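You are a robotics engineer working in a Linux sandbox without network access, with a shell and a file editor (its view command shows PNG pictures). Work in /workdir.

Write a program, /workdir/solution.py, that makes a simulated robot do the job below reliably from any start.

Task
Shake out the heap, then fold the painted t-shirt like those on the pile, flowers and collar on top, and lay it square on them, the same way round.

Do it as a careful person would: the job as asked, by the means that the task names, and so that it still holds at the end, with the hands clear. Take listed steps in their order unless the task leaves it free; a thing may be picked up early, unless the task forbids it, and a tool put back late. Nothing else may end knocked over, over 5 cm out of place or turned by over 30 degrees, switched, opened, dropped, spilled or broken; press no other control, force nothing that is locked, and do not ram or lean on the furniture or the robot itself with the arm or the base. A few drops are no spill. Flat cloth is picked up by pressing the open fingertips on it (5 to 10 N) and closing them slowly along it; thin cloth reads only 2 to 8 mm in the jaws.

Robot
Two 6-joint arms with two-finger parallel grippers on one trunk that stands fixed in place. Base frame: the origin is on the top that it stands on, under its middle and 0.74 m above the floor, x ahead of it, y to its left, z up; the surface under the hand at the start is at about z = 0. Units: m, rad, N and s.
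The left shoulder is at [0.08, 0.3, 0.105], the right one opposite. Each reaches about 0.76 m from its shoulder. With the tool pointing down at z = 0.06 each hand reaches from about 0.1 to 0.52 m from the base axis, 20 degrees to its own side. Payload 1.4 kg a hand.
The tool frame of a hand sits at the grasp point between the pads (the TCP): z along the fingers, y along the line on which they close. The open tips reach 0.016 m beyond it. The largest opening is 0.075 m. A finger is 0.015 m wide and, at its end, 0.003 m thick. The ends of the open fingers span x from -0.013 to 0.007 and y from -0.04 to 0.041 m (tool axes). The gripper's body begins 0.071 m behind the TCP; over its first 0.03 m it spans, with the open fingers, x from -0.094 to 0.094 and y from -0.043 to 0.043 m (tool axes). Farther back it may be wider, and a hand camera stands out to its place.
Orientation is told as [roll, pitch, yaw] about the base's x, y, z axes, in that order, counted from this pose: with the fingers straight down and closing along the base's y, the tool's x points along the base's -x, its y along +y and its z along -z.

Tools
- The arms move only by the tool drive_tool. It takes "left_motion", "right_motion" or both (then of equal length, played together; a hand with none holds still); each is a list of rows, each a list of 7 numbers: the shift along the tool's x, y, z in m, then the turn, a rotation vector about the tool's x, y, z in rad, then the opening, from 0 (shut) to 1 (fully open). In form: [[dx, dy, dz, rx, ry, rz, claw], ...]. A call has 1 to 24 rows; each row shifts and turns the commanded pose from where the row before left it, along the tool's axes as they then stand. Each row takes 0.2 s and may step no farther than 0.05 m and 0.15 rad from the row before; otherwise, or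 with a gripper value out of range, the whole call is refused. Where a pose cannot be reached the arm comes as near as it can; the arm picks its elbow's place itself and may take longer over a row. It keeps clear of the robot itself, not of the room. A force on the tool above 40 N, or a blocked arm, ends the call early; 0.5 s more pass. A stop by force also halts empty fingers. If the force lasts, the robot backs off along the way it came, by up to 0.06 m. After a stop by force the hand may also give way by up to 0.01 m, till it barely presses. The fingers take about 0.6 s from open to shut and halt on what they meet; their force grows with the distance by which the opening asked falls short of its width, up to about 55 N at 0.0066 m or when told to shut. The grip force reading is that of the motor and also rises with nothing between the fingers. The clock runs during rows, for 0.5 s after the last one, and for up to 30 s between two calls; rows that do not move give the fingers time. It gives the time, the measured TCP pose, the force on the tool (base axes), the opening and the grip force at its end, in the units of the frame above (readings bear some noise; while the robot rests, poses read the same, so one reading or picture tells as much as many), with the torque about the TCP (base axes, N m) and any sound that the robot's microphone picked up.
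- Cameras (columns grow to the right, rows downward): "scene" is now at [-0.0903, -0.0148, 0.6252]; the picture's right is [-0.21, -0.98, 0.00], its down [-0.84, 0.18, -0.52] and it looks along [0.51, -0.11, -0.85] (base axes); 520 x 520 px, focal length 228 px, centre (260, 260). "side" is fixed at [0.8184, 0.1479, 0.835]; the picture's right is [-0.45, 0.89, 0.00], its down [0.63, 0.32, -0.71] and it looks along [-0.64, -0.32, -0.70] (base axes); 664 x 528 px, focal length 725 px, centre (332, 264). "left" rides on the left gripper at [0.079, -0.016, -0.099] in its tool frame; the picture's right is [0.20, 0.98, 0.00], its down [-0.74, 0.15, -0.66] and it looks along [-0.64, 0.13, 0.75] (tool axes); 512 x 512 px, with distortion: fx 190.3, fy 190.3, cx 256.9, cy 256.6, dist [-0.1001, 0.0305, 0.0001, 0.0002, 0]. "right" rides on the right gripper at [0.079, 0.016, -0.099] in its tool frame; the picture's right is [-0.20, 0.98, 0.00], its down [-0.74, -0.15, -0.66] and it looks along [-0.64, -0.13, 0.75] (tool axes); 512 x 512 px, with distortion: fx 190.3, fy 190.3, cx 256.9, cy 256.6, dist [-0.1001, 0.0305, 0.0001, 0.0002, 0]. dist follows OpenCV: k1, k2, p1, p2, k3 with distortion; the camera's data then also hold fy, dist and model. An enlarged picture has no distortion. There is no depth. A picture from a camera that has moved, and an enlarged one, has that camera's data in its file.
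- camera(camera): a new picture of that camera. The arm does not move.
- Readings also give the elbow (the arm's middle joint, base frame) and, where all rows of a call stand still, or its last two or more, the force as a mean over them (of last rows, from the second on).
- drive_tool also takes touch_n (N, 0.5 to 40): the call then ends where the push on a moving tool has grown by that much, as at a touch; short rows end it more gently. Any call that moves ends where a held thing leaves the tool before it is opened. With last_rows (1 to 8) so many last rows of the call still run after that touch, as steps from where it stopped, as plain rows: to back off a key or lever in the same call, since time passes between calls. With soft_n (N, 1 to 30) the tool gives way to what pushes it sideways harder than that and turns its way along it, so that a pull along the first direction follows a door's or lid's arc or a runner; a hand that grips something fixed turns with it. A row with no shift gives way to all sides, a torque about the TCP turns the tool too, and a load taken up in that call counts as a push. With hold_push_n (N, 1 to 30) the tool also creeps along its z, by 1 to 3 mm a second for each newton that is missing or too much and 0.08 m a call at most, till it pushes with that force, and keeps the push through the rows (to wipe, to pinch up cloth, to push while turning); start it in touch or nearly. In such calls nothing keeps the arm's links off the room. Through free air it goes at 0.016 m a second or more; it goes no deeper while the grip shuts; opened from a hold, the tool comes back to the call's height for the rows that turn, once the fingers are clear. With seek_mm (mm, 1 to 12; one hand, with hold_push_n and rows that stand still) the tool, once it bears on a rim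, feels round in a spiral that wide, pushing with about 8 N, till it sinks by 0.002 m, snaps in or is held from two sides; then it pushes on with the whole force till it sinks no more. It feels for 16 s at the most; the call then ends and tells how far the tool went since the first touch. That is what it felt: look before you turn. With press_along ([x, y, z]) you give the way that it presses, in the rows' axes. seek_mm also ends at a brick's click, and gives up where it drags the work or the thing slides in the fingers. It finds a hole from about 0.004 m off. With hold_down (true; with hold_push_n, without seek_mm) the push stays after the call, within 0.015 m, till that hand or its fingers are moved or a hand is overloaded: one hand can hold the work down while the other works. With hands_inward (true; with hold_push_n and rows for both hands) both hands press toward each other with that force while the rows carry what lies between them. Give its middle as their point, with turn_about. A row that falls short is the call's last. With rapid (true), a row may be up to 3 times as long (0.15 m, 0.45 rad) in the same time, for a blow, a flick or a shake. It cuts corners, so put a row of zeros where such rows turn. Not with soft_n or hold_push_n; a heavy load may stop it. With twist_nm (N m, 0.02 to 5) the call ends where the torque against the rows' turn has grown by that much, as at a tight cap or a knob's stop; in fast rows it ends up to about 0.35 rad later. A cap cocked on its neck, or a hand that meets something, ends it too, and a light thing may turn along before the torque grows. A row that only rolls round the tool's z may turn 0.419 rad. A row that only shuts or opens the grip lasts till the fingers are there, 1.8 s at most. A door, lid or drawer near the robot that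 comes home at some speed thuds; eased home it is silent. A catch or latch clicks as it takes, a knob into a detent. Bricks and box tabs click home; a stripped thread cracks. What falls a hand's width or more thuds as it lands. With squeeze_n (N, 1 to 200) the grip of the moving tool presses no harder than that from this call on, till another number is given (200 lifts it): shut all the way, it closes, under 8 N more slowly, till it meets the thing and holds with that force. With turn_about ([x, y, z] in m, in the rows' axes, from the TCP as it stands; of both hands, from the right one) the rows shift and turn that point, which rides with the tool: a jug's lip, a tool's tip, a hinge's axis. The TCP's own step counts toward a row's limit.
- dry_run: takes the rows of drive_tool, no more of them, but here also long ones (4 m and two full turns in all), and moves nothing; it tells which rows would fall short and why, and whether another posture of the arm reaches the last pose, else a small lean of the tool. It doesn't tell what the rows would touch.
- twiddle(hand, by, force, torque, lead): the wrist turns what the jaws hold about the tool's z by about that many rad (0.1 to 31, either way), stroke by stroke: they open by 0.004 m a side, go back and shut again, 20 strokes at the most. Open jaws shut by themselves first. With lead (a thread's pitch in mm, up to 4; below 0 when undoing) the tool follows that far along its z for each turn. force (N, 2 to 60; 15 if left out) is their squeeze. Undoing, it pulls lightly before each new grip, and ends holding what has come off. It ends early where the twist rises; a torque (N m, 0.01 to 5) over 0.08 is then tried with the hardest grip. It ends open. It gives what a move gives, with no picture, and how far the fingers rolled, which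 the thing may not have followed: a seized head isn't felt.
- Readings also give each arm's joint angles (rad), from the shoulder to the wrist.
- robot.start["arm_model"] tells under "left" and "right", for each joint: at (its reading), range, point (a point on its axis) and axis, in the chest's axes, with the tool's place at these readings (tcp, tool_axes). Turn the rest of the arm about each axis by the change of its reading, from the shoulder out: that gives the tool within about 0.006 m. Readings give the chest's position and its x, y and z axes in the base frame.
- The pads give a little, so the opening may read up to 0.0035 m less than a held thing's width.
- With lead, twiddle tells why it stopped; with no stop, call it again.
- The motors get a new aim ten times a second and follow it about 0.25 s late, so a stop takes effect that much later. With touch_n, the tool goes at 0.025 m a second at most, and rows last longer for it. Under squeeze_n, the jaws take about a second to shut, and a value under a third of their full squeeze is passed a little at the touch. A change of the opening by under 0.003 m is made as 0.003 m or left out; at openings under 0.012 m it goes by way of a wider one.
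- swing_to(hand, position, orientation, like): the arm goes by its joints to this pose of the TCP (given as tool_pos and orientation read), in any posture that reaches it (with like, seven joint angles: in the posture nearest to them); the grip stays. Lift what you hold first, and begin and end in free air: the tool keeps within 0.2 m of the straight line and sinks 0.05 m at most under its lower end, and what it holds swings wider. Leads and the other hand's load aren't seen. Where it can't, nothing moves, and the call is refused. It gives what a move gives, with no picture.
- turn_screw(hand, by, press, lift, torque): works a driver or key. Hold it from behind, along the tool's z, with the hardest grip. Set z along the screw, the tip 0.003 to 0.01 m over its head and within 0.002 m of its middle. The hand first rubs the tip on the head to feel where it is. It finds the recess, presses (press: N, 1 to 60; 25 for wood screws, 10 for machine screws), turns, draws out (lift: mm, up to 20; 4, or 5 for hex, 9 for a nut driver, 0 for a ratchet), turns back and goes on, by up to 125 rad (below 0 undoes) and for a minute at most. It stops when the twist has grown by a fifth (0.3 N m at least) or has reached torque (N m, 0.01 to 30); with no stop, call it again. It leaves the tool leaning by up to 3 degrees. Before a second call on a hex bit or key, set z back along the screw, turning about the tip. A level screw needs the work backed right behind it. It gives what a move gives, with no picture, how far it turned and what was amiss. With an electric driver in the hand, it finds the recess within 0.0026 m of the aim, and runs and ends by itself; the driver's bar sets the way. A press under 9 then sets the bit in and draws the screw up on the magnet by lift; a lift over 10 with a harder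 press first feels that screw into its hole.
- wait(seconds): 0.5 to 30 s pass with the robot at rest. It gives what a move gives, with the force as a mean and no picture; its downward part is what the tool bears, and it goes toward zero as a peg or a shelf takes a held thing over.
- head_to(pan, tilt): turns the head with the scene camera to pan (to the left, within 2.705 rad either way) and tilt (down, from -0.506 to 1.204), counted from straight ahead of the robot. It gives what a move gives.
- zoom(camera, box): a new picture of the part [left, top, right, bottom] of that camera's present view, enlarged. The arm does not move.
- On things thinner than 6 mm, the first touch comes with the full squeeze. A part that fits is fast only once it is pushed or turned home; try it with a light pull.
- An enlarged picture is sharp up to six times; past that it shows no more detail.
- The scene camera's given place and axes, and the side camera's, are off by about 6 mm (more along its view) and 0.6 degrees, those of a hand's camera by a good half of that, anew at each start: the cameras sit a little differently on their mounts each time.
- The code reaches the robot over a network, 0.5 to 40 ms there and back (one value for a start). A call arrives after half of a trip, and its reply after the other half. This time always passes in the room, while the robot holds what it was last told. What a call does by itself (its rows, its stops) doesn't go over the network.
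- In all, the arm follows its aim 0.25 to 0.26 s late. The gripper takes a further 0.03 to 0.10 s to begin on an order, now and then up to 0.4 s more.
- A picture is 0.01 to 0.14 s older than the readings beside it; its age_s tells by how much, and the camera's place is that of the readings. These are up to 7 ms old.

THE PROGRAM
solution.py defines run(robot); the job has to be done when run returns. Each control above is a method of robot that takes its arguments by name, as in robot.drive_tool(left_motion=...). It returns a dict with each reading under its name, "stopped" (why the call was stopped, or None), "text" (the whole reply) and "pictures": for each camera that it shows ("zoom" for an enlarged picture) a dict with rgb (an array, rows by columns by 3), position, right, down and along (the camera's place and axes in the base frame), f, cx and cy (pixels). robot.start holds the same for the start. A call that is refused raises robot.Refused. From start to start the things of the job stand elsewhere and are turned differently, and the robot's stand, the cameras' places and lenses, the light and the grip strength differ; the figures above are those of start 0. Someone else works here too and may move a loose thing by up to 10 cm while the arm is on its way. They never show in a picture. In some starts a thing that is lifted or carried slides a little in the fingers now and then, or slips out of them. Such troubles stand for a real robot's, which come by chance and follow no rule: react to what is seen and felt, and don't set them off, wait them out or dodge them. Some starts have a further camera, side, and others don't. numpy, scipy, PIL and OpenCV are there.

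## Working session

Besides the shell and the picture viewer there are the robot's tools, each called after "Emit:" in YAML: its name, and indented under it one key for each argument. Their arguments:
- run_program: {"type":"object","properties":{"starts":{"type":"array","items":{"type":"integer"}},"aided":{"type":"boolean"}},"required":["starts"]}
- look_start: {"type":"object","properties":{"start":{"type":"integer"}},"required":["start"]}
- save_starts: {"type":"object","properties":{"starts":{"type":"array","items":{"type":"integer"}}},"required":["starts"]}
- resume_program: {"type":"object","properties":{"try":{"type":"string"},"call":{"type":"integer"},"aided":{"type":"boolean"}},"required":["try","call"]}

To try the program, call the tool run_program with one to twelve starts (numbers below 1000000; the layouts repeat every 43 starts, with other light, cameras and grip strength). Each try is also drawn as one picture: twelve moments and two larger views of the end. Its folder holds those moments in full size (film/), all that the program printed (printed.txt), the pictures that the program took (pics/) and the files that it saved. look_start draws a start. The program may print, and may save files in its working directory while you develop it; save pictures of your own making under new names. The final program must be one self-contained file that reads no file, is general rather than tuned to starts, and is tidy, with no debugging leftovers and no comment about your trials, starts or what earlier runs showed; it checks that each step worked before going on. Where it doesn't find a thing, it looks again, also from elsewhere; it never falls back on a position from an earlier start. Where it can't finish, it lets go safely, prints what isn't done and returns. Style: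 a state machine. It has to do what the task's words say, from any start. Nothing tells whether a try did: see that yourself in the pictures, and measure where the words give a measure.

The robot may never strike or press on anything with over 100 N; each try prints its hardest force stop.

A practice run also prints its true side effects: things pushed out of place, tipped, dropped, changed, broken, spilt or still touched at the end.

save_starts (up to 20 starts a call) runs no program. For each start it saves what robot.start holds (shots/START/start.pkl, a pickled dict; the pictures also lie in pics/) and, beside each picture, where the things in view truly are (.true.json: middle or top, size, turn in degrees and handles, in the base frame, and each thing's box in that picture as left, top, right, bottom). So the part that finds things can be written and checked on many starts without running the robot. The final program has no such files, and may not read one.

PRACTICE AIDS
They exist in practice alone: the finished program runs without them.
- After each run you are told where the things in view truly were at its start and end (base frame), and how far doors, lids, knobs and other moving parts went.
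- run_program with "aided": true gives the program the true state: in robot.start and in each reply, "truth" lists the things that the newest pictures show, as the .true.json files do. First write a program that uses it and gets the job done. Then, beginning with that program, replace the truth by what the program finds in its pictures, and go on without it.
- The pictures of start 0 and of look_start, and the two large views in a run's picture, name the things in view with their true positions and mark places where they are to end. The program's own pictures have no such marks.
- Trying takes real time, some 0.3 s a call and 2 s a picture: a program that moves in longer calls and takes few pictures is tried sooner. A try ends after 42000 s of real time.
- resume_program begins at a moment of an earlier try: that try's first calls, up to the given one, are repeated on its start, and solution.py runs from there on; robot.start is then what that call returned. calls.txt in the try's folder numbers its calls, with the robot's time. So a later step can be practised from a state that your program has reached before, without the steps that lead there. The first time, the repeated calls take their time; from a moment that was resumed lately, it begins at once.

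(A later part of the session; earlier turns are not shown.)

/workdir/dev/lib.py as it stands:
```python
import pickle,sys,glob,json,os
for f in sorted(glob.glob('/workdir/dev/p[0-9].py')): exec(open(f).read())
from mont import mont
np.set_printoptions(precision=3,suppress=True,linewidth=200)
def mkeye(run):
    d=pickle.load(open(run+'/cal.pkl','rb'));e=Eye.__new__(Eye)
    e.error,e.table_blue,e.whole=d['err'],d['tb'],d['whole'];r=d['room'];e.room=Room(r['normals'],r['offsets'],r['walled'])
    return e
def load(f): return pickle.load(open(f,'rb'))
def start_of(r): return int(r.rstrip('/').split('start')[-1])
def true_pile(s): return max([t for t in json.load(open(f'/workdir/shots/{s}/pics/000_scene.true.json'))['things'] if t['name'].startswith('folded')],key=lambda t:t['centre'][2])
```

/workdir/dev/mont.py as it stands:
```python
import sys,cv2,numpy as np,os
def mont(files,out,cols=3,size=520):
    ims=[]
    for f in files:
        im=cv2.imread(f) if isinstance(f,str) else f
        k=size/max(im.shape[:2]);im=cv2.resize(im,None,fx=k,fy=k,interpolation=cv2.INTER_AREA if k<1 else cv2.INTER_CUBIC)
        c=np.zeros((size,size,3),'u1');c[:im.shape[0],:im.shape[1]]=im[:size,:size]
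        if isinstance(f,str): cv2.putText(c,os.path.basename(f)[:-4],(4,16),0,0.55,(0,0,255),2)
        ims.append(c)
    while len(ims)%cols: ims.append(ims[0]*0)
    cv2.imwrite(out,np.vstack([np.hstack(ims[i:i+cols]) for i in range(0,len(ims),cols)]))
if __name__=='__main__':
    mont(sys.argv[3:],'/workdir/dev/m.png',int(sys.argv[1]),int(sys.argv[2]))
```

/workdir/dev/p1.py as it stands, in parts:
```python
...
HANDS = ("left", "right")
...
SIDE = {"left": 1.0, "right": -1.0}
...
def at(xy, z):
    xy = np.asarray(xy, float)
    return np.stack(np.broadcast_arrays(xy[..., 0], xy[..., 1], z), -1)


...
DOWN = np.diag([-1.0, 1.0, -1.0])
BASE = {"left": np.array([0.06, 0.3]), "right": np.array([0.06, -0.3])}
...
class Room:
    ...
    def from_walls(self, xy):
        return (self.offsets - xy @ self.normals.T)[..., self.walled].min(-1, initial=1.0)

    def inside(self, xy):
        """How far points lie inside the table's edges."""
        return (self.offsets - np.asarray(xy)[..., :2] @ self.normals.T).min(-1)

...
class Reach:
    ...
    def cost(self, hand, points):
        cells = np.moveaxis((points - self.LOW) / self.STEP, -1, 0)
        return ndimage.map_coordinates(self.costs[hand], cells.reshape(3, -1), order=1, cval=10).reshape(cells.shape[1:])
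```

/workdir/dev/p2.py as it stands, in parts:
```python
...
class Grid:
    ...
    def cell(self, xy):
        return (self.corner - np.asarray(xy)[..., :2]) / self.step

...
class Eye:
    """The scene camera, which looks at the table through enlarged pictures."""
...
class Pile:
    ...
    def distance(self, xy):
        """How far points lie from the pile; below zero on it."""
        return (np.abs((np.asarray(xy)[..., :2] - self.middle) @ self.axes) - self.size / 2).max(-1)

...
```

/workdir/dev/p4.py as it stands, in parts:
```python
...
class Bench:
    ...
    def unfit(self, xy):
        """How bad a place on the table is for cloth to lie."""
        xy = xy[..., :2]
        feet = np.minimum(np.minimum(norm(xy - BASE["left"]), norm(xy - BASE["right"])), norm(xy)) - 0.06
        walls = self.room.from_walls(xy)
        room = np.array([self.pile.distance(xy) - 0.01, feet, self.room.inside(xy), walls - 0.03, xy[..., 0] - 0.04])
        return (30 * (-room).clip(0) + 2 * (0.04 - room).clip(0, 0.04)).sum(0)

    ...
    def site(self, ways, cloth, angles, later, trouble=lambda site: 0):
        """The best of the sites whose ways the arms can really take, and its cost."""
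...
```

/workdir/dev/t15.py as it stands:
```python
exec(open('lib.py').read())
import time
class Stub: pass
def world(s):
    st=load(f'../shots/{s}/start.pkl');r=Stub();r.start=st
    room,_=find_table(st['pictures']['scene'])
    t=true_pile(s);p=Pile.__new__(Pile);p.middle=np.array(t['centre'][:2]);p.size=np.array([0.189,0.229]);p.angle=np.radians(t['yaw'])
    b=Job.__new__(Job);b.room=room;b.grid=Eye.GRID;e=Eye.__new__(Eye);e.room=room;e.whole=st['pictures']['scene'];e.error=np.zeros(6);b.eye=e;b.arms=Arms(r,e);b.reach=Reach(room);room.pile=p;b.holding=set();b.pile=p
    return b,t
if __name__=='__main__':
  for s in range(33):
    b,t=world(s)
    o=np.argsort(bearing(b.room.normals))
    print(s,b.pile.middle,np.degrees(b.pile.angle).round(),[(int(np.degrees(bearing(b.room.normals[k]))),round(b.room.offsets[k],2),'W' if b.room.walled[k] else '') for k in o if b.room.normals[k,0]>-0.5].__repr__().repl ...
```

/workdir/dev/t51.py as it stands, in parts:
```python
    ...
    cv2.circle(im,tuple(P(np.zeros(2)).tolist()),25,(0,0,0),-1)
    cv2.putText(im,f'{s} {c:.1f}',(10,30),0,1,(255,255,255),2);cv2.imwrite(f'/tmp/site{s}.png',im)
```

View /workdir/dev/m.png

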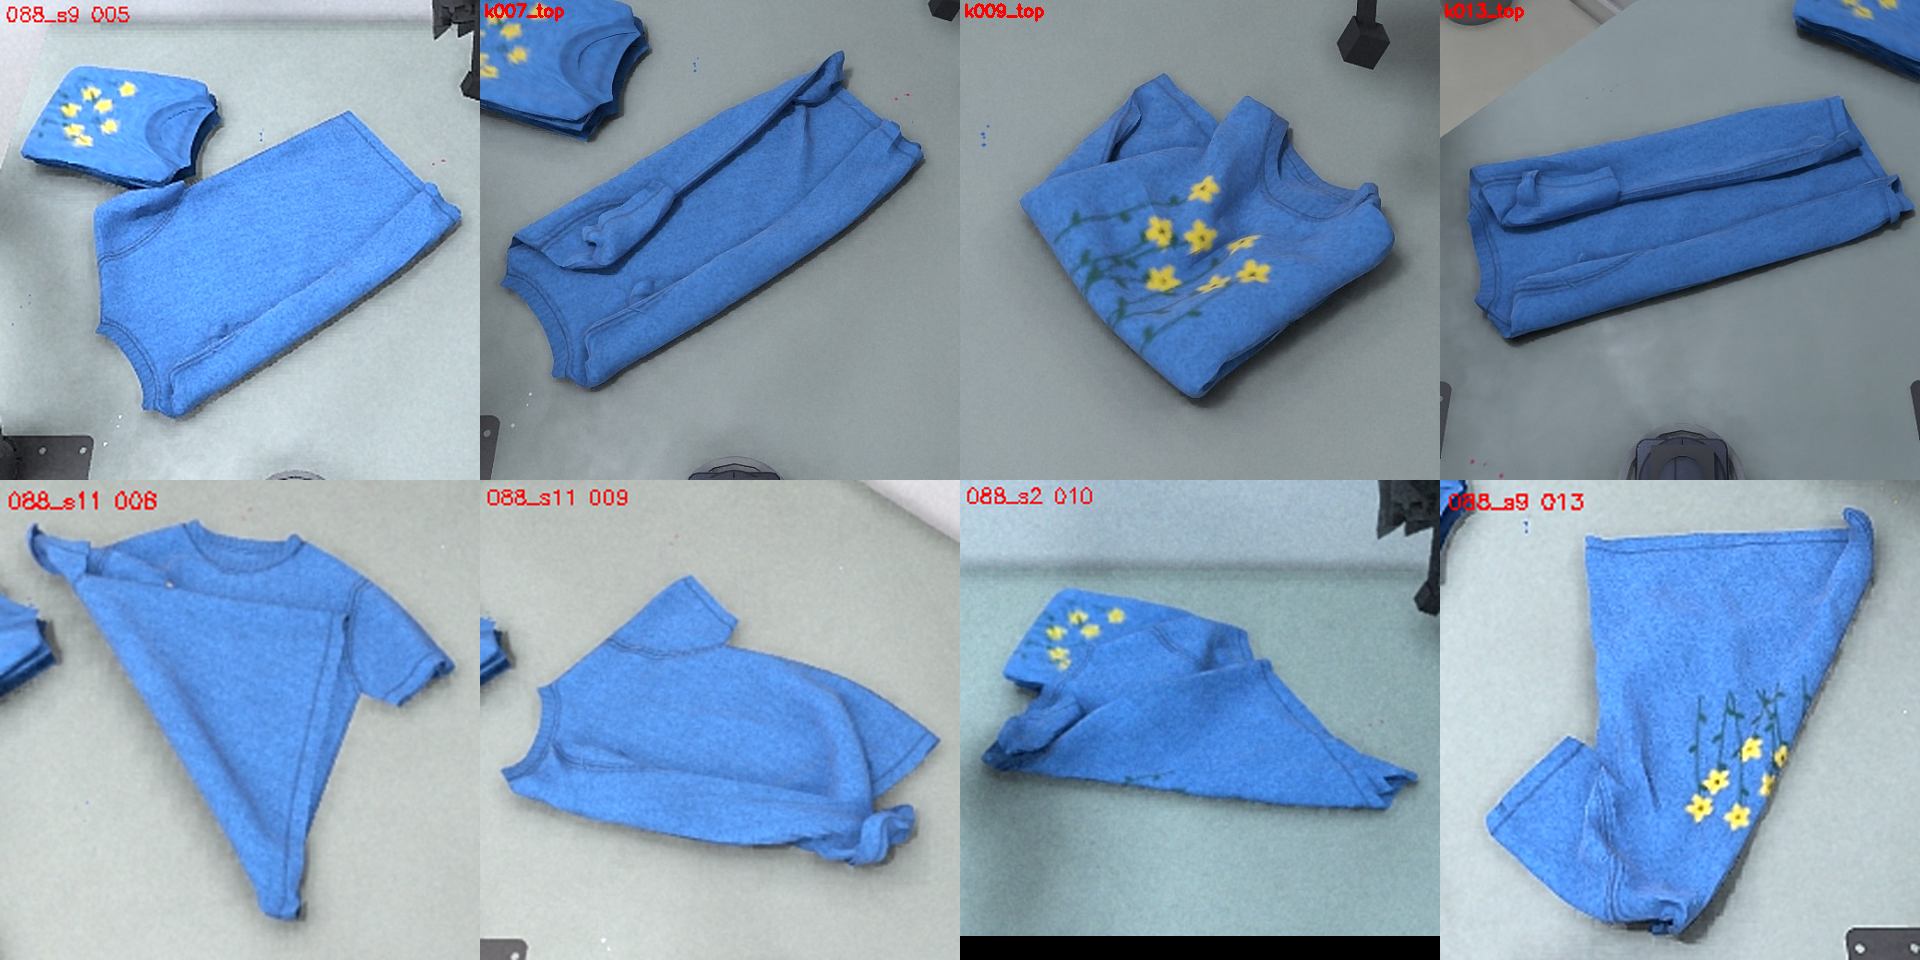

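```bash
cd /workdir/dev && cat > t53.py <<'E'
"""lay_across sites"""
from t15 import *
import sys,builtins
out=builtins.print
for s in map(int,sys.argv[1:]):
    j,_=world(s);span=0.5;height=0.35
    for h in HANDS: j.arms.sent[h]=(np.array([0.33,0.25*SIDE[h],0.14]),DOWN)
    ways = {hand: np.linspace([height - 0.02, SIDE[hand] * span / 2, height], [0.0, SIDE[hand] * span / 2, 0.04+0.03*(hand=='left')], 4) for hand in HANDS}
    cloth=at(np.array([(0.02,0.25),(0.02,0.08),(0.02,-0.08),(0.02,-0.25),(0.11,-0.2),(0.21,-0.14),(0.3,-0.125),(0.29,0),(0.26,0.09),(0.19,0.17),(0.11,0.22),(0.16,0.08),(0.16,-0.07)]),0)
    later={'right':np.array([[0,-0.25,0],[-0.02,-0.25,0]]),'left':np.array([[0.28,0,0]])}
    S,c=j.site(ways,cloth,np.arange(-80,81,4),later);w=S.ways(ways)
    out(s,S.origin,np.degrees(S.angle).round(),'cost %.1f'%c,'cloth',j.unfit(S(cloth)).sum().round(1),'ways',*[j.reach.cost(h,w[h]).round(1) for h in HANDS],'later',*[j.reach.cost(h,S(later[h])).round(1) for h in HANDS],'S pile',j.pile.distance(S(later['left'])).round(3),flush=True)
    g=Eye.GRID;im=np.full(g.shape+(3,),90,'u1');im[j.room.inside(g.xy)>0]=220;im[j.room.from_walls(g.xy)<0]=(60,60,160);im[j.pile.distance(g.xy)<0]=(200,120,40)
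    P=lambda c:np.round(g.cell(c)[...,::-1]).astype(np.int32)
    cv2.polylines(im,[P(S(cloth[:11]))],True,(200,0,0),2)
    for h in HANDS: cv2.circle(im,tuple(P(BASE[h]).tolist()),30,(0,0,0),-1);cv2.polylines(im,[P(w[h])],False,(0,140,0),1);cv2.circle(im,tuple(P(S(later[h][0])).tolist()),6,(0,0,255),-1)
    cv2.circle(im,tuple(P(np.zeros(2)).tolist()),25,(0,0,0),-1)
    cv2.putText(im,f'{s} {c:.1f}',(10,30),0,1,(255,255,255),2);cv2.imwrite(f'/tmp/site{s}.png',im)
E
(timeout 560 python3 t53.py 0 1 7 15 16 17 18 19 20 23 32 11 13 > /tmp/a.txt 2>&1 &  timeout 560 python3 t53.py 2 3 4 5 6 8 9 10 12 14 21 24 25 29 30 31 > /tmp/b.txt 2>&1; wait); cat /tmp/a.txt /tmp/b.txt | cut -c1-200;python3 -c "
from mont import mont;import cv2
mont([cv2.imread(f'/tmp/site{s}.png')[50:,60:560] for s in (7,15,20,23,18,2,6,10,14,25)],'m.png',5,340)"
```

```text
0 [ 0.24  -0.075] 28.0 cost 0.0 cloth 0.0 ways [0. 0. 0. 0.] [0. 0. 0. 0.] later [0.] [0. 0.] S pile [0.193]
1 [ 0.18  -0.075] 24.0 cost 0.2 cloth 0.1 ways [0. 0. 0. 0.] [0. 0. 0. 0.] later [0.] [0. 0.] S pile [0.097]
7 [ 0.165 -0.075] 24.0 cost 0.5 cloth 0.1 ways [0. 0. 0. 0.] [0. 0. 0. 0.] later [0.] [0. 0.] S pile [0.174]
15 [ 0.165 -0.075] 24.0 cost 0.5 cloth 0.2 ways [0. 0. 0. 0.] [0. 0. 0. 0.] later [0.] [0. 0.] S pile [0.143]
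16 [ 0.21  -0.075] 32.0 cost 0.1 cloth 0.0 ways [0. 0. 0. 0.] [0. 0. 0. 0.] later [0.] [0. 0.] S pile [0.146]
17 [ 0.18  -0.075] 24.0 cost 0.1 cloth 0.0 ways [0. 0. 0. 0.] [0. 0. 0. 0.] later [0.] [0. 0.] S pile [0.191]
18 [ 0.255 -0.06 ] 28.0 cost 0.0 cloth 0.0 ways [0. 0. 0. 0.] [0. 0. 0. 0.] later [0.] [0. 0.] S pile [0.203]
19 [ 0.18  -0.075] 24.0 cost 0.1 cloth 0.0 ways [0. 0. 0. 0.] [0. 0. 0. 0.] later [0.] [0. 0.] S pile [0.14]
20 [ 0.18  -0.075] 28.0 cost 1.4 cloth 1.0 ways [0.  0.  0.2 0. ] [0. 0. 0. 0.] later [0.] [0. 0.] S pile [0.121]
23 [ 0.195 -0.075] 28.0 cost 0.3 cloth 0.2 ways [0. 0. 0. 0.] [0. 0. 0. 0.] later [0.] [0. 0.] S pile [0.142]
32 [ 0.225 -0.06 ] 20.0 cost 0.0 cloth 0.0 ways [0. 0. 0. 0.] [0. 0. 0. 0.] later [0.] [0. 0.] S pile [0.185]
11 [0.3  0.21] -52.0 cost 0.2 cloth 0.1 ways [0. 0. 0. 0.] [0. 0. 0. 0.] later [0.] [0. 0.] S pile [0.227]
13 [0.315 0.195] -56.0 cost 0.5 cloth 0.1 ways [0.  0.  0.  0.1] [0. 0. 0. 0.] later [0.] [0. 0.] S pile [0.283]
2 [ 0.33 -0.24] 72.0 cost 1.6 cloth 0.1 ways [0. 0. 0. 0.] [0. 0. 0. 0.] later [0.] [0. 0.] S pile [0.031]
3 [ 0.24  -0.105] 36.0 cost 0.1 cloth 0.1 ways [0. 0. 0. 0.] [0. 0. 0. 0.] later [0.] [0. 0.] S pile [0.041]
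4 [ 0.33 -0.24] 72.0 cost 0.7 cloth 0.0 ways [0. 0. 0. 0.] [0.1 0.  0.  0. ] later [0.] [0.  0.2] S pile [0.059]
5 [ 0.225 -0.075] 36.0 cost 0.2 cloth 0.0 ways [0. 0. 0. 0.] [0. 0. 0. 0.] later [0.] [0. 0.] S pile [0.053]
6 [ 0.33  -0.225] 72.0 cost 1.4 cloth 0.1 ways [0.5 0.  0.  0. ] [0. 0. 0. 0.] later [0.] [0.  0.1] S pile [0.048]
8 [ 0.225 -0.075] 36.0 cost 0.2 cloth 0.0 ways [0. 0. 0. 0.] [0. 0. 0. 0.] later [0.] [0. 0.] S pile [0.044]
9 [ 0.285 -0.135] 48.0 cost 0.5 cloth 0.1 ways [0. 0. 0. 0.] [0.1 0.  0.  0. ] later [0.] [0. 0.] S pile [0.041]
10 [ 0.33  -0.225] 72.0 cost 2.5 cloth 0.6 ways [0.5 0.  0.  0. ] [0.2 0.  0.  0. ] later [0.] [0.  0.1] S pile [0.04]
12 [ 0.24  -0.075] 36.0 cost 0.2 cloth 0.0 ways [0. 0. 0. 0.] [0. 0. 0. 0.] later [0.] [0. 0.] S pile [0.047]
14 [ 0.21 -0.09] 36.0 cost 1.2 cloth 0.1 ways [0.  0.  0.  0.2] [0.  0.  0.2 0. ] later [0.] [0. 0.] S pile [0.037]
21 [ 0.255 -0.06 ] 40.0 cost 0.1 cloth 0.0 ways [0. 0. 0. 0.] [0. 0. 0. 0.] later [0.] [0. 0.] S pile [0.055]
24 [ 0.21  -0.075] 40.0 cost 3.3 cloth 0.2 ways [0.  0.2 0.5 0.6] [0.  0.  0.2 0. ] later [0.] [0. 0.] S pile [0.033]
25 [ 0.21 -0.09] 36.0 cost 1.0 cloth 0.2 ways [0.  0.  0.  0.2] [0.  0.  0.3 0. ] later [0.] [0. 0.] S pile [0.043]
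29 [ 0.33 -0.24] 72.0 cost 0.1 cloth 0.0 ways [0. 0. 0. 0.] [0. 0. 0. 0.] later [0.] [0. 0.] S pile [0.071]
30 [ 0.33 -0.24] 72.0 cost 0.2 cloth 0.0 ways [0. 0. 0. 0.] [0. 0. 0. 0.] later [0.] [0. 0.] S pile [0.059]
31 [ 0.33 -0.24] 72.0 cost 0.3 cloth 0.0 ways [0. 0. 0. 0.] [0.1 0.  0.  0. ] later [0.] [0. 0.] S pile [0.079]
```

View /workdir/dev/m.png

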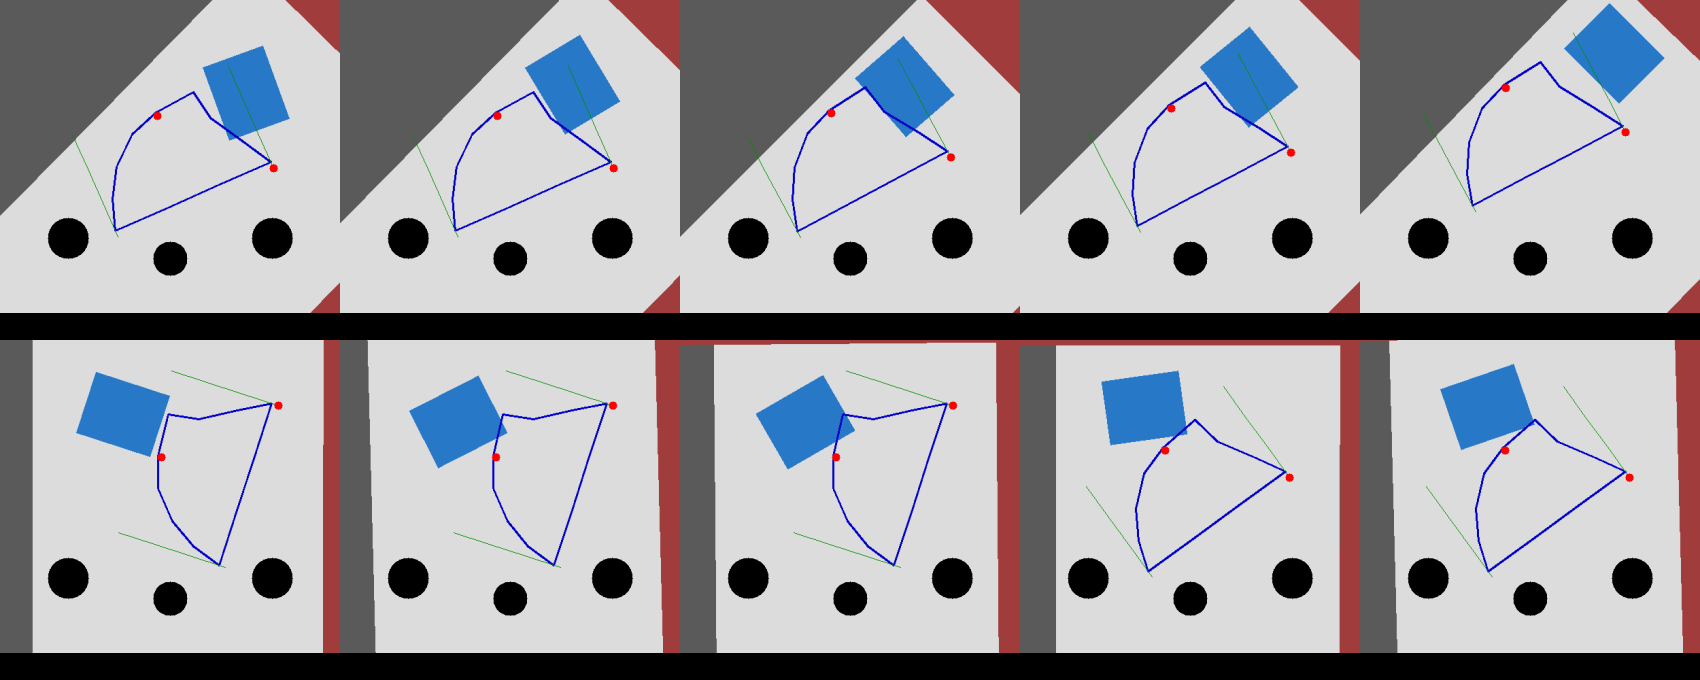

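```bash
cd /workdir/dev && wc -l p?.py && cat p5.py
```

```text
   254 p1.py
   472 p2.py
   389 p3.py
   417 p4.py
   351 p5.py
  1883 total


# ----------------------------------------------------------------- the job

class Job(Bench):
    """The state machine: each state is a method that gives the next one."""
    MOST_STEPS = 150
    WIDTH = 0.19
    SLEEVE = (0.2, -0.045)
    # Out, down and back over the fold: distance ahead and height of the shoulder and of the hem's corner, and their span.
    FLING = np.array([(0.12, 0.455, 0.12, 0.385, 0.394), (0.285, 0.43, 0.235, 0.38, 0.392), (0.265, 0.35, 0.22, 0.33, 0.395),
                      (0.08, 0.194, 0.07, 0.19, 0.4), (-0.03, 0.107, -0.035, 0.11, 0.395), (-0.105, 0.044, -0.11, 0.045, 0.38),
                      (-0.075, 0.049, -0.08, 0.05, 0.375), (-0.04, 0.02, -0.045, 0.02, 0.375)])

    def __init__(self, robot):
        super().__init__(robot)
        self.folds, self.collar, self.holds = 0, None, {}
        self.tried = []
        self.failed, self.undone = [], "the shirt is not folded"

    def run(self):
        """Go from state to state till the shirt lies neatly on the pile, or trying on makes no sense."""
        state = self.survey
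        for _ in range(self.MOST_STEPS):
            try:
                state = state()
            except Exception as trouble:
                print(f"{state.__name__}: {trouble}")
                self.failed.append(state)
                state = self.recover if self.failed.count(state) < 8 else None
            if state is None:
                break
        if self.undone:
            for last_step in (self.put_down, self.arms.park):
                with suppress(Setback, self.arms.robot.Refused):
                    last_step()
            print("Not done:", self.undone)

    def rest_clear_of(self, points):
        for hand in HANDS:
            self.arms.find_rest(hand, self.eye, points)
        self.arms.park()

    def survey(self):
        """Take the arms out of the way, find the errors of arms and camera, and find the pile."""
        cloth = np.zeros(self.grid.shape, bool)
        for _ in range(3):
            cloth |= self.eye.view().cloth & (self.room.inside(self.grid.xy) > 0)
            self.rest_clear_of(at(self.grid.xy[morph(cloth, cv2.MORPH_DILATE, 12)][::150], 0.02))
        calibrate(self.arms, self.eye)
        self.pile = self.room.pile = Pile(self.eye, self.eye.view())
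        self.rest_clear_of(self.pile.points())
        self.gauge = Gauge(self.eye, self.pile)
        return self.judge

    def recover(self):
        self.put_down()
        return self.judge if self.gauge else self.search

    def search(self):
        """Turn the head and move the arms, to see the table from elsewhere."""
        self.failed.append(self.search)
        count = self.failed.count(self.search)
        if count > 4:
            return None
        self.eye.face(0.15 * count * (-1) ** count)
        hiding = [self.eye.onto_table(self.arms.balls(hand)[7:]) for hand in HANDS]
        self.rest_clear_of(np.vstack([at(np.vstack(hiding), 0), *([self.pile.points()] if self.pile else [])]))
        return self.judge if self.gauge else self.survey

    def judge(self):
        """Look how the shirt lies and choose what to do with it; the last fold begun may or may not have been made."""
        self.arms.park()
        try:
            self.sight = sight = self.look()
        except Setback:
            return self.search if self.inspect in self.failed else self.inspect
        if self.pile.covered and self.inspect not in self.failed:
            return self.inspect
        self.lie = lie = Lie(sight)
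        if self.folds >= 2:
            self.box = (Box, Packet)[self.folds - 2](self.eye.at_height(sight.rim, 0.01), self.collar)
            self.collar = self.box.collar
        choices = ((self.stack, self.folds == 3 and self.box.fits(0.205, 0.27)),
                   (self.fold_half, self.folds == 2 and self.box.fits(0.39, 0.46)),
                   (self.fold_side, self.folds in (1, 2) and lie.misfit < 0.0045 and lie.side_fold() is not None),
                   (self.spread, self.folds < 2 and lie.misfit < 0.0075),
                   (self.rehang, self.folds < 2 and lie.misfit < 0.0075))
        return next((state for state, fits in choices if fits and self.failed.count(state) < 3), self.take_corner)

    @property
    def hem_hand(self):
        """The hand on whose side the hem must lie for the folded shirt to face as those on the pile do."""
        return "right" if self.pile.axes[1, 1] < 0 else "left"

    def laid(self, folds=0):
        self.release(*HANDS)
        self.folds, self.failed = folds, []
        return self.judge

    # Shaking out: the lowest point of hanging cloth is one of its corners.

    def pinch_corner(self, corners, hand):
        """Pinch the first of the corners that the hand can take, if any; a corner is a point and the way inward from it."""
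        for point, inward in corners:
            choices = self.grips({hand: (point, across(inward))})
            grips, cost = min(choices, key=lambda choice: choice[1] + choice[0][hand].axes[:2, 0] @ inward)
            if cost < 5:
                self.tried.append(point[:2])
                self.holds[hand] = grips[hand].axes, inward
                self.pinch(grips)
                return True
        return False

    def take_first(self, corners):
        """Pinch one of each hand's corners, with that hand which can best lay the shirt out afterward."""
        self.folds, plans = 0, {hand: self.plan_trail(hand) for hand in HANDS}
        for hand in sorted(HANDS, key=lambda hand: plans[hand][2] + self.room.hemmed_in[hand]):
            if self.pinch_corner(corners[hand], hand):
                self.trail = hand, *plans[hand][:2]
                return self.shake_out
        raise Setback("no corner of the shirt is in reach")

    def take_corner(self):
        """Pinch a corner of the shirt on the table: a far and sharp one, a new one, and if it can be told one that suits the hand."""
        sight, lie, corners = self.sight, self.lie, {}
        for hand in HANDS:
            wanted = lie.placed(lie.fit, np.array(lie.SPOTS["hem" if hand == self.hem_hand else "cuff"]) * [[1, 1], [-1, 1]])

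            def rank(corner):
                suits = lie.misfit < 0.0075 and norm(wanted - corner[0]).min() < 0.05
                return 2 * corner[2] - norm(corner[0] - sight.middle) + sum(norm(corner[0] - old) < 0.05 for old in self.tried[-3:]) - 0.7 * suits

            corners[hand] = [(at(self.eye.at_height(point, 0.015) + 0.025 * inward, 0), inward) for point, inward, _ in sorted(sight.corners, key=rank)]
            corners[hand].append((at(sight.middle, 0), heading(0.0)))
        return self.take_first(corners)

    def take_off(self):
        """Pinch the shirt that lies amiss on the pile."""
        corners = sorted(self.verdict.holds(), key=lambda corner: sum(norm(corner[0][:2] - old) < 0.03 for old in self.tried[-3:]))
        return self.take_first(dict.fromkeys(HANDS, corners))

    def plan_trail(self, hand):
        """A way for one hand to lay the hanging shirt's tail where the other can pinch it; its site and cost."""
        way = np.linspace([0.08, 0.0, 0.53], [-0.37, 0.0, 0.2], 4)
        tail = np.array([[0.0, 0.0, 0.0], [-0.1, 0.07, 0.0], [-0.1, -0.07, 0.0], [-0.2, 0.06, 0.0], [-0.2, -0.06, 0.0], [-0.28, 0.0, 0.0]])
        site, cost = self.site({hand: way}, tail, np.arange(-50, 51, 10) - 90 * SIDE[hand], {OTHER[hand]: tail[:3]})
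        return {hand: site(way)}, site, cost

    def shake_out(self):
        """Hang the shirt from one hand, shake it, lay its tail on the table and pinch that with the other."""
        hand, ways, site = self.trail
        self.undone = "the shirt is not folded"
        self.hoist(ways)
        self.shake(at(-heading(site.angle), 0), 3)
        self.arms.move(*self.along(ways, 0.07)[1:])
        self.check_hold()
        corners = sorted((corner for corner in self.look().corners if norm(corner[0] - site.origin) < 0.3),
                         key=lambda corner: 0.1 * corner[2] - corner[0] @ heading(site.angle))
        if not self.pinch_corner([(at(point + 0.02 * inward, 0), inward) for point, inward, _ in corners[:2]], OTHER[hand]):
            raise Setback("the shirt's tail is out of reach")
        return self.lay_across

    def rehang(self):
        """Take a corner of the hem in the hand that is to hold it, and the cuff across from it in the other."""
        for side in (1, -1):
            spots = {self.hem_hand: self.spot("hem", -side), OTHER[self.hem_hand]: self.spot("cuff", side)}
            if all(spots.values()):
                grips, cost = self.grips(spots)[0]
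                if cost < 5:
                    self.folds, self.holds = 0, {hand: (grips[hand].axes, -across(spots[hand][1])) for hand in HANDS}
                    self.pinch(grips)
                    return self.lay_across
        return self.take_corner

    def go_slung(self, ways):
        """Take the cloth that both hands hold to the first points of the ways; gives the goals along them."""
        goals, _ = self.arms.attitudes(*self.slung({hand: self.arms.aim(hand) for hand in HANDS}, self.holds, ways))
        self.arms.move(*through(goals[:3], 0.07))
        self.check_hold()
        return goals[2:]

    def lay_across(self):
        """Hang the shirt taut between both hands, shake it and lay it down."""
        def level(span):
            return {hand: np.array([[0.0, SIDE[hand] * span / 2, 0.14]]) for hand in HANDS}

        site, _ = self.site(level(0.5), [(x, y, 0) for x in (-0.08, 0.08) for y in (-0.2, 0, 0.2)], np.arange(-40, 41, 10), {})
        span = float(np.clip(norm(self.arms.pose("left")[0] - self.arms.pose("right")[0]), 0.3, 0.42))
        span += self.tauten(self.go_slung(site.ways(level(span)))[0], 0.5, 0.06)
        height = np.interp(span, [0.35, 0.47], [0.47, 0.35])
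        ways = {hand: np.linspace([height - 0.02, SIDE[hand] * span / 2, height], [0.0, SIDE[hand] * span / 2, 0.04], 4) for hand in HANDS}
        edge = ((0.02, 0.08), (0.02, span / 2), (0.14, 0.19), (height - 0.08, 0.16), (height - 0.08, 0.05))
        cloth = np.array([(x, side * y, 0) for side in (1, -1) for x, y in edge])
        later = {hand: np.array([[0.0, SIDE[hand] * span / 2, 0], [-0.04, SIDE[hand] * span / 2, 0], [0.285, 0.0, 0.0]]) for hand in HANDS}
        site, _ = self.site(ways, cloth, np.arange(-80, 81, 8), later)
        goals = self.go_slung(site.ways(ways))
        self.shake(at(-heading(site.angle), 0), 2)
        self.arms.move(*through(goals[1:], 0.06))
        self.check_hold()
        self.tried += [point[:2] for point, _, _ in goals[-1].values()]
        return self.laid()

    # Spreading and folding

    def spot(self, name, side):
        """Where and how to pinch a point of the pattern, or None if it does not lie free."""
        lie, sight = self.lie, self.sight
        own = np.array(lie.SPOTS[name]) * [side, 1]
        if not lie.lies_free(own):
            return None
        point, inner = lie.placed(lie.fit, np.array([own, own + 0.01 * np.array(lie.INWARD[name]) * [side, 1]]))
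        if name == "shoulder":
            inward = unit(inner - point)
            return at(sight.rim[norm(sight.rim - point).argmin()] + 0.016 * inward, 0), across(inward)
        tip, inward, _ = min(sight.corners, key=lambda corner: norm(corner[0] - point))
        return (at(tip + 0.02 * inward, 0), across(inward)) if norm(tip - point) < 0.05 else None

    def spread(self):
        """Hang the shirt by one side and fling it down; if it comes to lie on its face, fold that side over too."""
        lie, hem_hand, options = self.lie, self.hem_hand, []
        for side in (1, -1):
            spots = self.spot("hem", side), self.spot("shoulder", side)
            if not all(spots):
                continue
            inward = np.diff(lie.placed(lie.fit, np.array([[0.08 * side, -0.1], [0.07 * side, -0.1]])), axis=0)[0]
            doubled = lie.turned_over(np.array([0.24 * side, -0.1])) != lie.turned_over(np.array([0.08 * side, -0.1]))
            choices = self.grips({hem_hand: spots[0], OTHER[hem_hand]: spots[1]})
            grips, cost = choices[0]
            edge = unit((grips["left"].point - grips["right"].point)[:2])
            flips = across(inward) @ edge < 0 and not doubled
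            if cost < 6:
                options.append((0.3 * cost - 1.5 * flips + doubled, choices, edge, flips))
        if not options:
            return self.rehang
        _, choices, edge, flips = min(options, key=lambda option: option[0])
        ways, site = self.plan_spread(hem_hand)
        grips, goals = self.best_course(choices, lambda grips: self.slung(
            {hand: (point + 0.025 * UP, axes) for hand, (point, axes) in grips.items()},
            {hand: (grip.axes, -SIDE[hand] * edge) for hand, grip in grips.items()}, ways))
        self.folds = 0
        self.pinch(grips)
        self.arms.move(*through(goals[:2], 0.07))
        goals, extra = goals[2:], self.tauten(goals[2], 0.42, 0.02)
        self.shake(at(heading(site.angle), 0), 1)
        chest = np.mgrid[-0.08:0.08:0.008, -0.08:0.08:0.008].reshape(2, -1).T
        hem, top = ways[hem_hand][0], ways[OTHER[hem_hand]][0]
        folding = flips and self.eye.sees_flowers(top + (chest[:, :1] + 0.11) * unit(hem - top) + (chest[:, 1:] - 0.15) * UP)
        courses = [self.widened(goals, share * extra) for share in (1, 0.5, 0)]
        self.arms.move_best([*through(each[1:-3], 0.13), *through(each[-3:-2], 0.06)] for each in courses)
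        if folding:
            self.arms.move_best(through(each[-2:]) for each in courses)
        self.check_hold()
        return self.laid(int(folding))

    def plan_spread(self, hem_hand):
        """The hands' ways out, down and back over the fold, at a site that also suits the later folds."""
        top = -SIDE[hem_hand]
        top_x, top_z, hem_x, hem_z, span = self.FLING.T
        ways = {hem_hand: np.c_[hem_x, (-0.014 - span / 2) * top, hem_z], OTHER[hem_hand]: np.c_[top_x, (span / 2 - 0.014) * top, top_z]}
        cloth = np.array([(-0.1, 0.2), (-0.1, 0), (-0.1, -0.215), (0.03, -0.215), (0.16, -0.215), (0.16, -0.14), (0.16, -0.07),
                          (0.16, 0.0), (0.2, 0.04), (0.24, 0.11), (0.15, 0.18), (0.03, 0.215), (-0.08, -0.26), (0.08, -0.26)]) * [1, top]
        ends = [[0.0, 0.21 * top, 0.0], [0.0, -0.225 * top, 0.0]]
        later = {hem_hand: np.array([[0.14, -0.175 * top, 0], *ends]), OTHER[hem_hand]: np.array([[0.195, 0.14 * top, 0], *ends])}

        haul = Haul(self)

        def trouble(site):
            def pinching(x, y, closing, slack):
                spots = [(site([side * x, y * top, 0]), spun(np.array([side * closing, top]), site.angle)) for side in (1, -1)]
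                return np.minimum(*[self.rough_costs(each, slack) for each in self.either_way(*spots)])

            folded = at(site([0.0, -0.14 * top, 0.0]), site.angle + np.pi * (top > 0))
            return 0.5 * (pinching(0.065, 0.18, 0.0, 0.9) + pinching(0.066, -0.25, 0.0, 3.0) + pinching(0.07, -0.04, 0.0, 0.9) + haul.trouble(folded))

        site, _ = self.site(ways, at(cloth, 0), np.arange(-60, 91, 5), later, trouble)
        return site.ways(ways), site

    def within(self, point, height, inset=0.021):
        """The nearest place at which both fingertips stand on the shirt, whose edge lies at a height."""
        places = self.grid.xy[self.grid.depth(self.grid.fill(self.eye.at_height(self.sight.rim, height))) >= inset]
        return at(places[norm(places - point[:2]).argmin()], 0)

    def fold_side(self):
        """Fold the second side over by its hem and its sleeve, a little farther at the hem, which is to lie hidden."""
        lie = self.lie
        side, outward = -lie.side_fold(), -heading(lie.fit[3])
        shirt, self.collar = Site(lie.fit[:2], lie.fit[2]), side * across(outward)
        line = 0.75 * self.WIDTH + (outward @ lie.unfolded(np.array([0.0, -0.1])) - lie.fit[4]) / 2
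        hem, sleeve = (self.within(shirt([x * side, y, 0]), 0.003) for x, y in ((0.18, -0.44), self.SLEEVE))

        def target(point):
            along = (point - (hem + sleeve) / 2)[:2] @ self.collar
            return point + at(2 * (line - 0.009 + 0.04 * along - point[:2] @ outward) * outward + 0.04 * along * self.collar, 0)

        self.folds = 2
        self.fold(self.grips(*self.either_way((hem, outward), (sleeve, outward)), slack=0.9), target)
        return self.judge

    def fold_half(self):
        """Fold the collar down over the hem by the shoulders, with the flaps that lie on them."""
        box, frame = self.box, self.box.frame
        spots = [(frame([side * (box.width - 0.028), box.length - 0.034, 0]), self.collar) for side in (-1, 1)]
        line = box.length - 0.01 - self.pile.size[1]

        def target(point):
            x, y = spun(point[:2] - frame.origin, -frame.angle)
            return frame([1.06 * x, 2 * line - y, 0.015])

        self.fold(self.grips(*self.either_way(*spots), slack=0.9), target)
        self.folds, self.collar = 3, -self.collar
        return self.judge

    def stack(self):
        """Draw the folded shirt by the ends of its fold onto the pile, or first to where the hands can change sides."""
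        box, haul = self.box, Haul(self)
        length = self.pile.size[1] / 2
        frame = Site(box.frame([0, length - box.length, 0])[:2], box.frame.angle)
        for side, poses, heights, onto in haul.routes(np.r_[frame.origin, frame.angle]):
            own = {hand: np.array([side * SIDE[hand] * (box.width - 0.025), 0.018 - length, 0]) for hand in HANDS}

            def course(grips):
                ways = {}
                for hand, grip in grips.items():
                    held = at(spun(self.anchor(grip, self.collar)[:2] - frame.origin, -frame.angle), 0) * [1.04, 1, 1] - [0, 0.02, 0]
                    ways[hand] = np.vstack([at(grip.point, heights[0]), haul.tips(hand, at(Site(poses[1:, :2], poses[1:, 2])(held), heights[1:]))])
                return ways, {hand: turn(2, poses[:, 2] - poses[0, 2]) @ grip.axes for hand, grip in grips.items()}

            try:
                grips, goals = self.best_course(self.grips({hand: (frame(own[hand]), -self.collar) for hand in HANDS}, slack=0.9), course)
                break
            except Setback:
                continue
        else:
            raise Setback("there is no way onto the pile")
        self.pinch(grips)
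        self.arms.move(*through(goals[:-3]))
        self.check_hold()
        self.arms.move_true(through(goals[-3:-2]))
        self.arms.move_true(through(goals[-2:]))
        self.collar = across(heading(poses[-1, 2]))
        self.release(*HANDS)
        return self.inspect if onto else self.judge

    def inspect(self):
        """Measure the shirt on the pile, and take it off again unless it lies neatly."""
        self.arms.park()
        self.verdict = Verdict(self.pile, *self.gauge.measure())
        flaws = self.verdict.flaws()
        self.undone = flaws and "the shirt is on the pile, but " + ", ".join(flaws)
        return self.take_off if flaws else None
```

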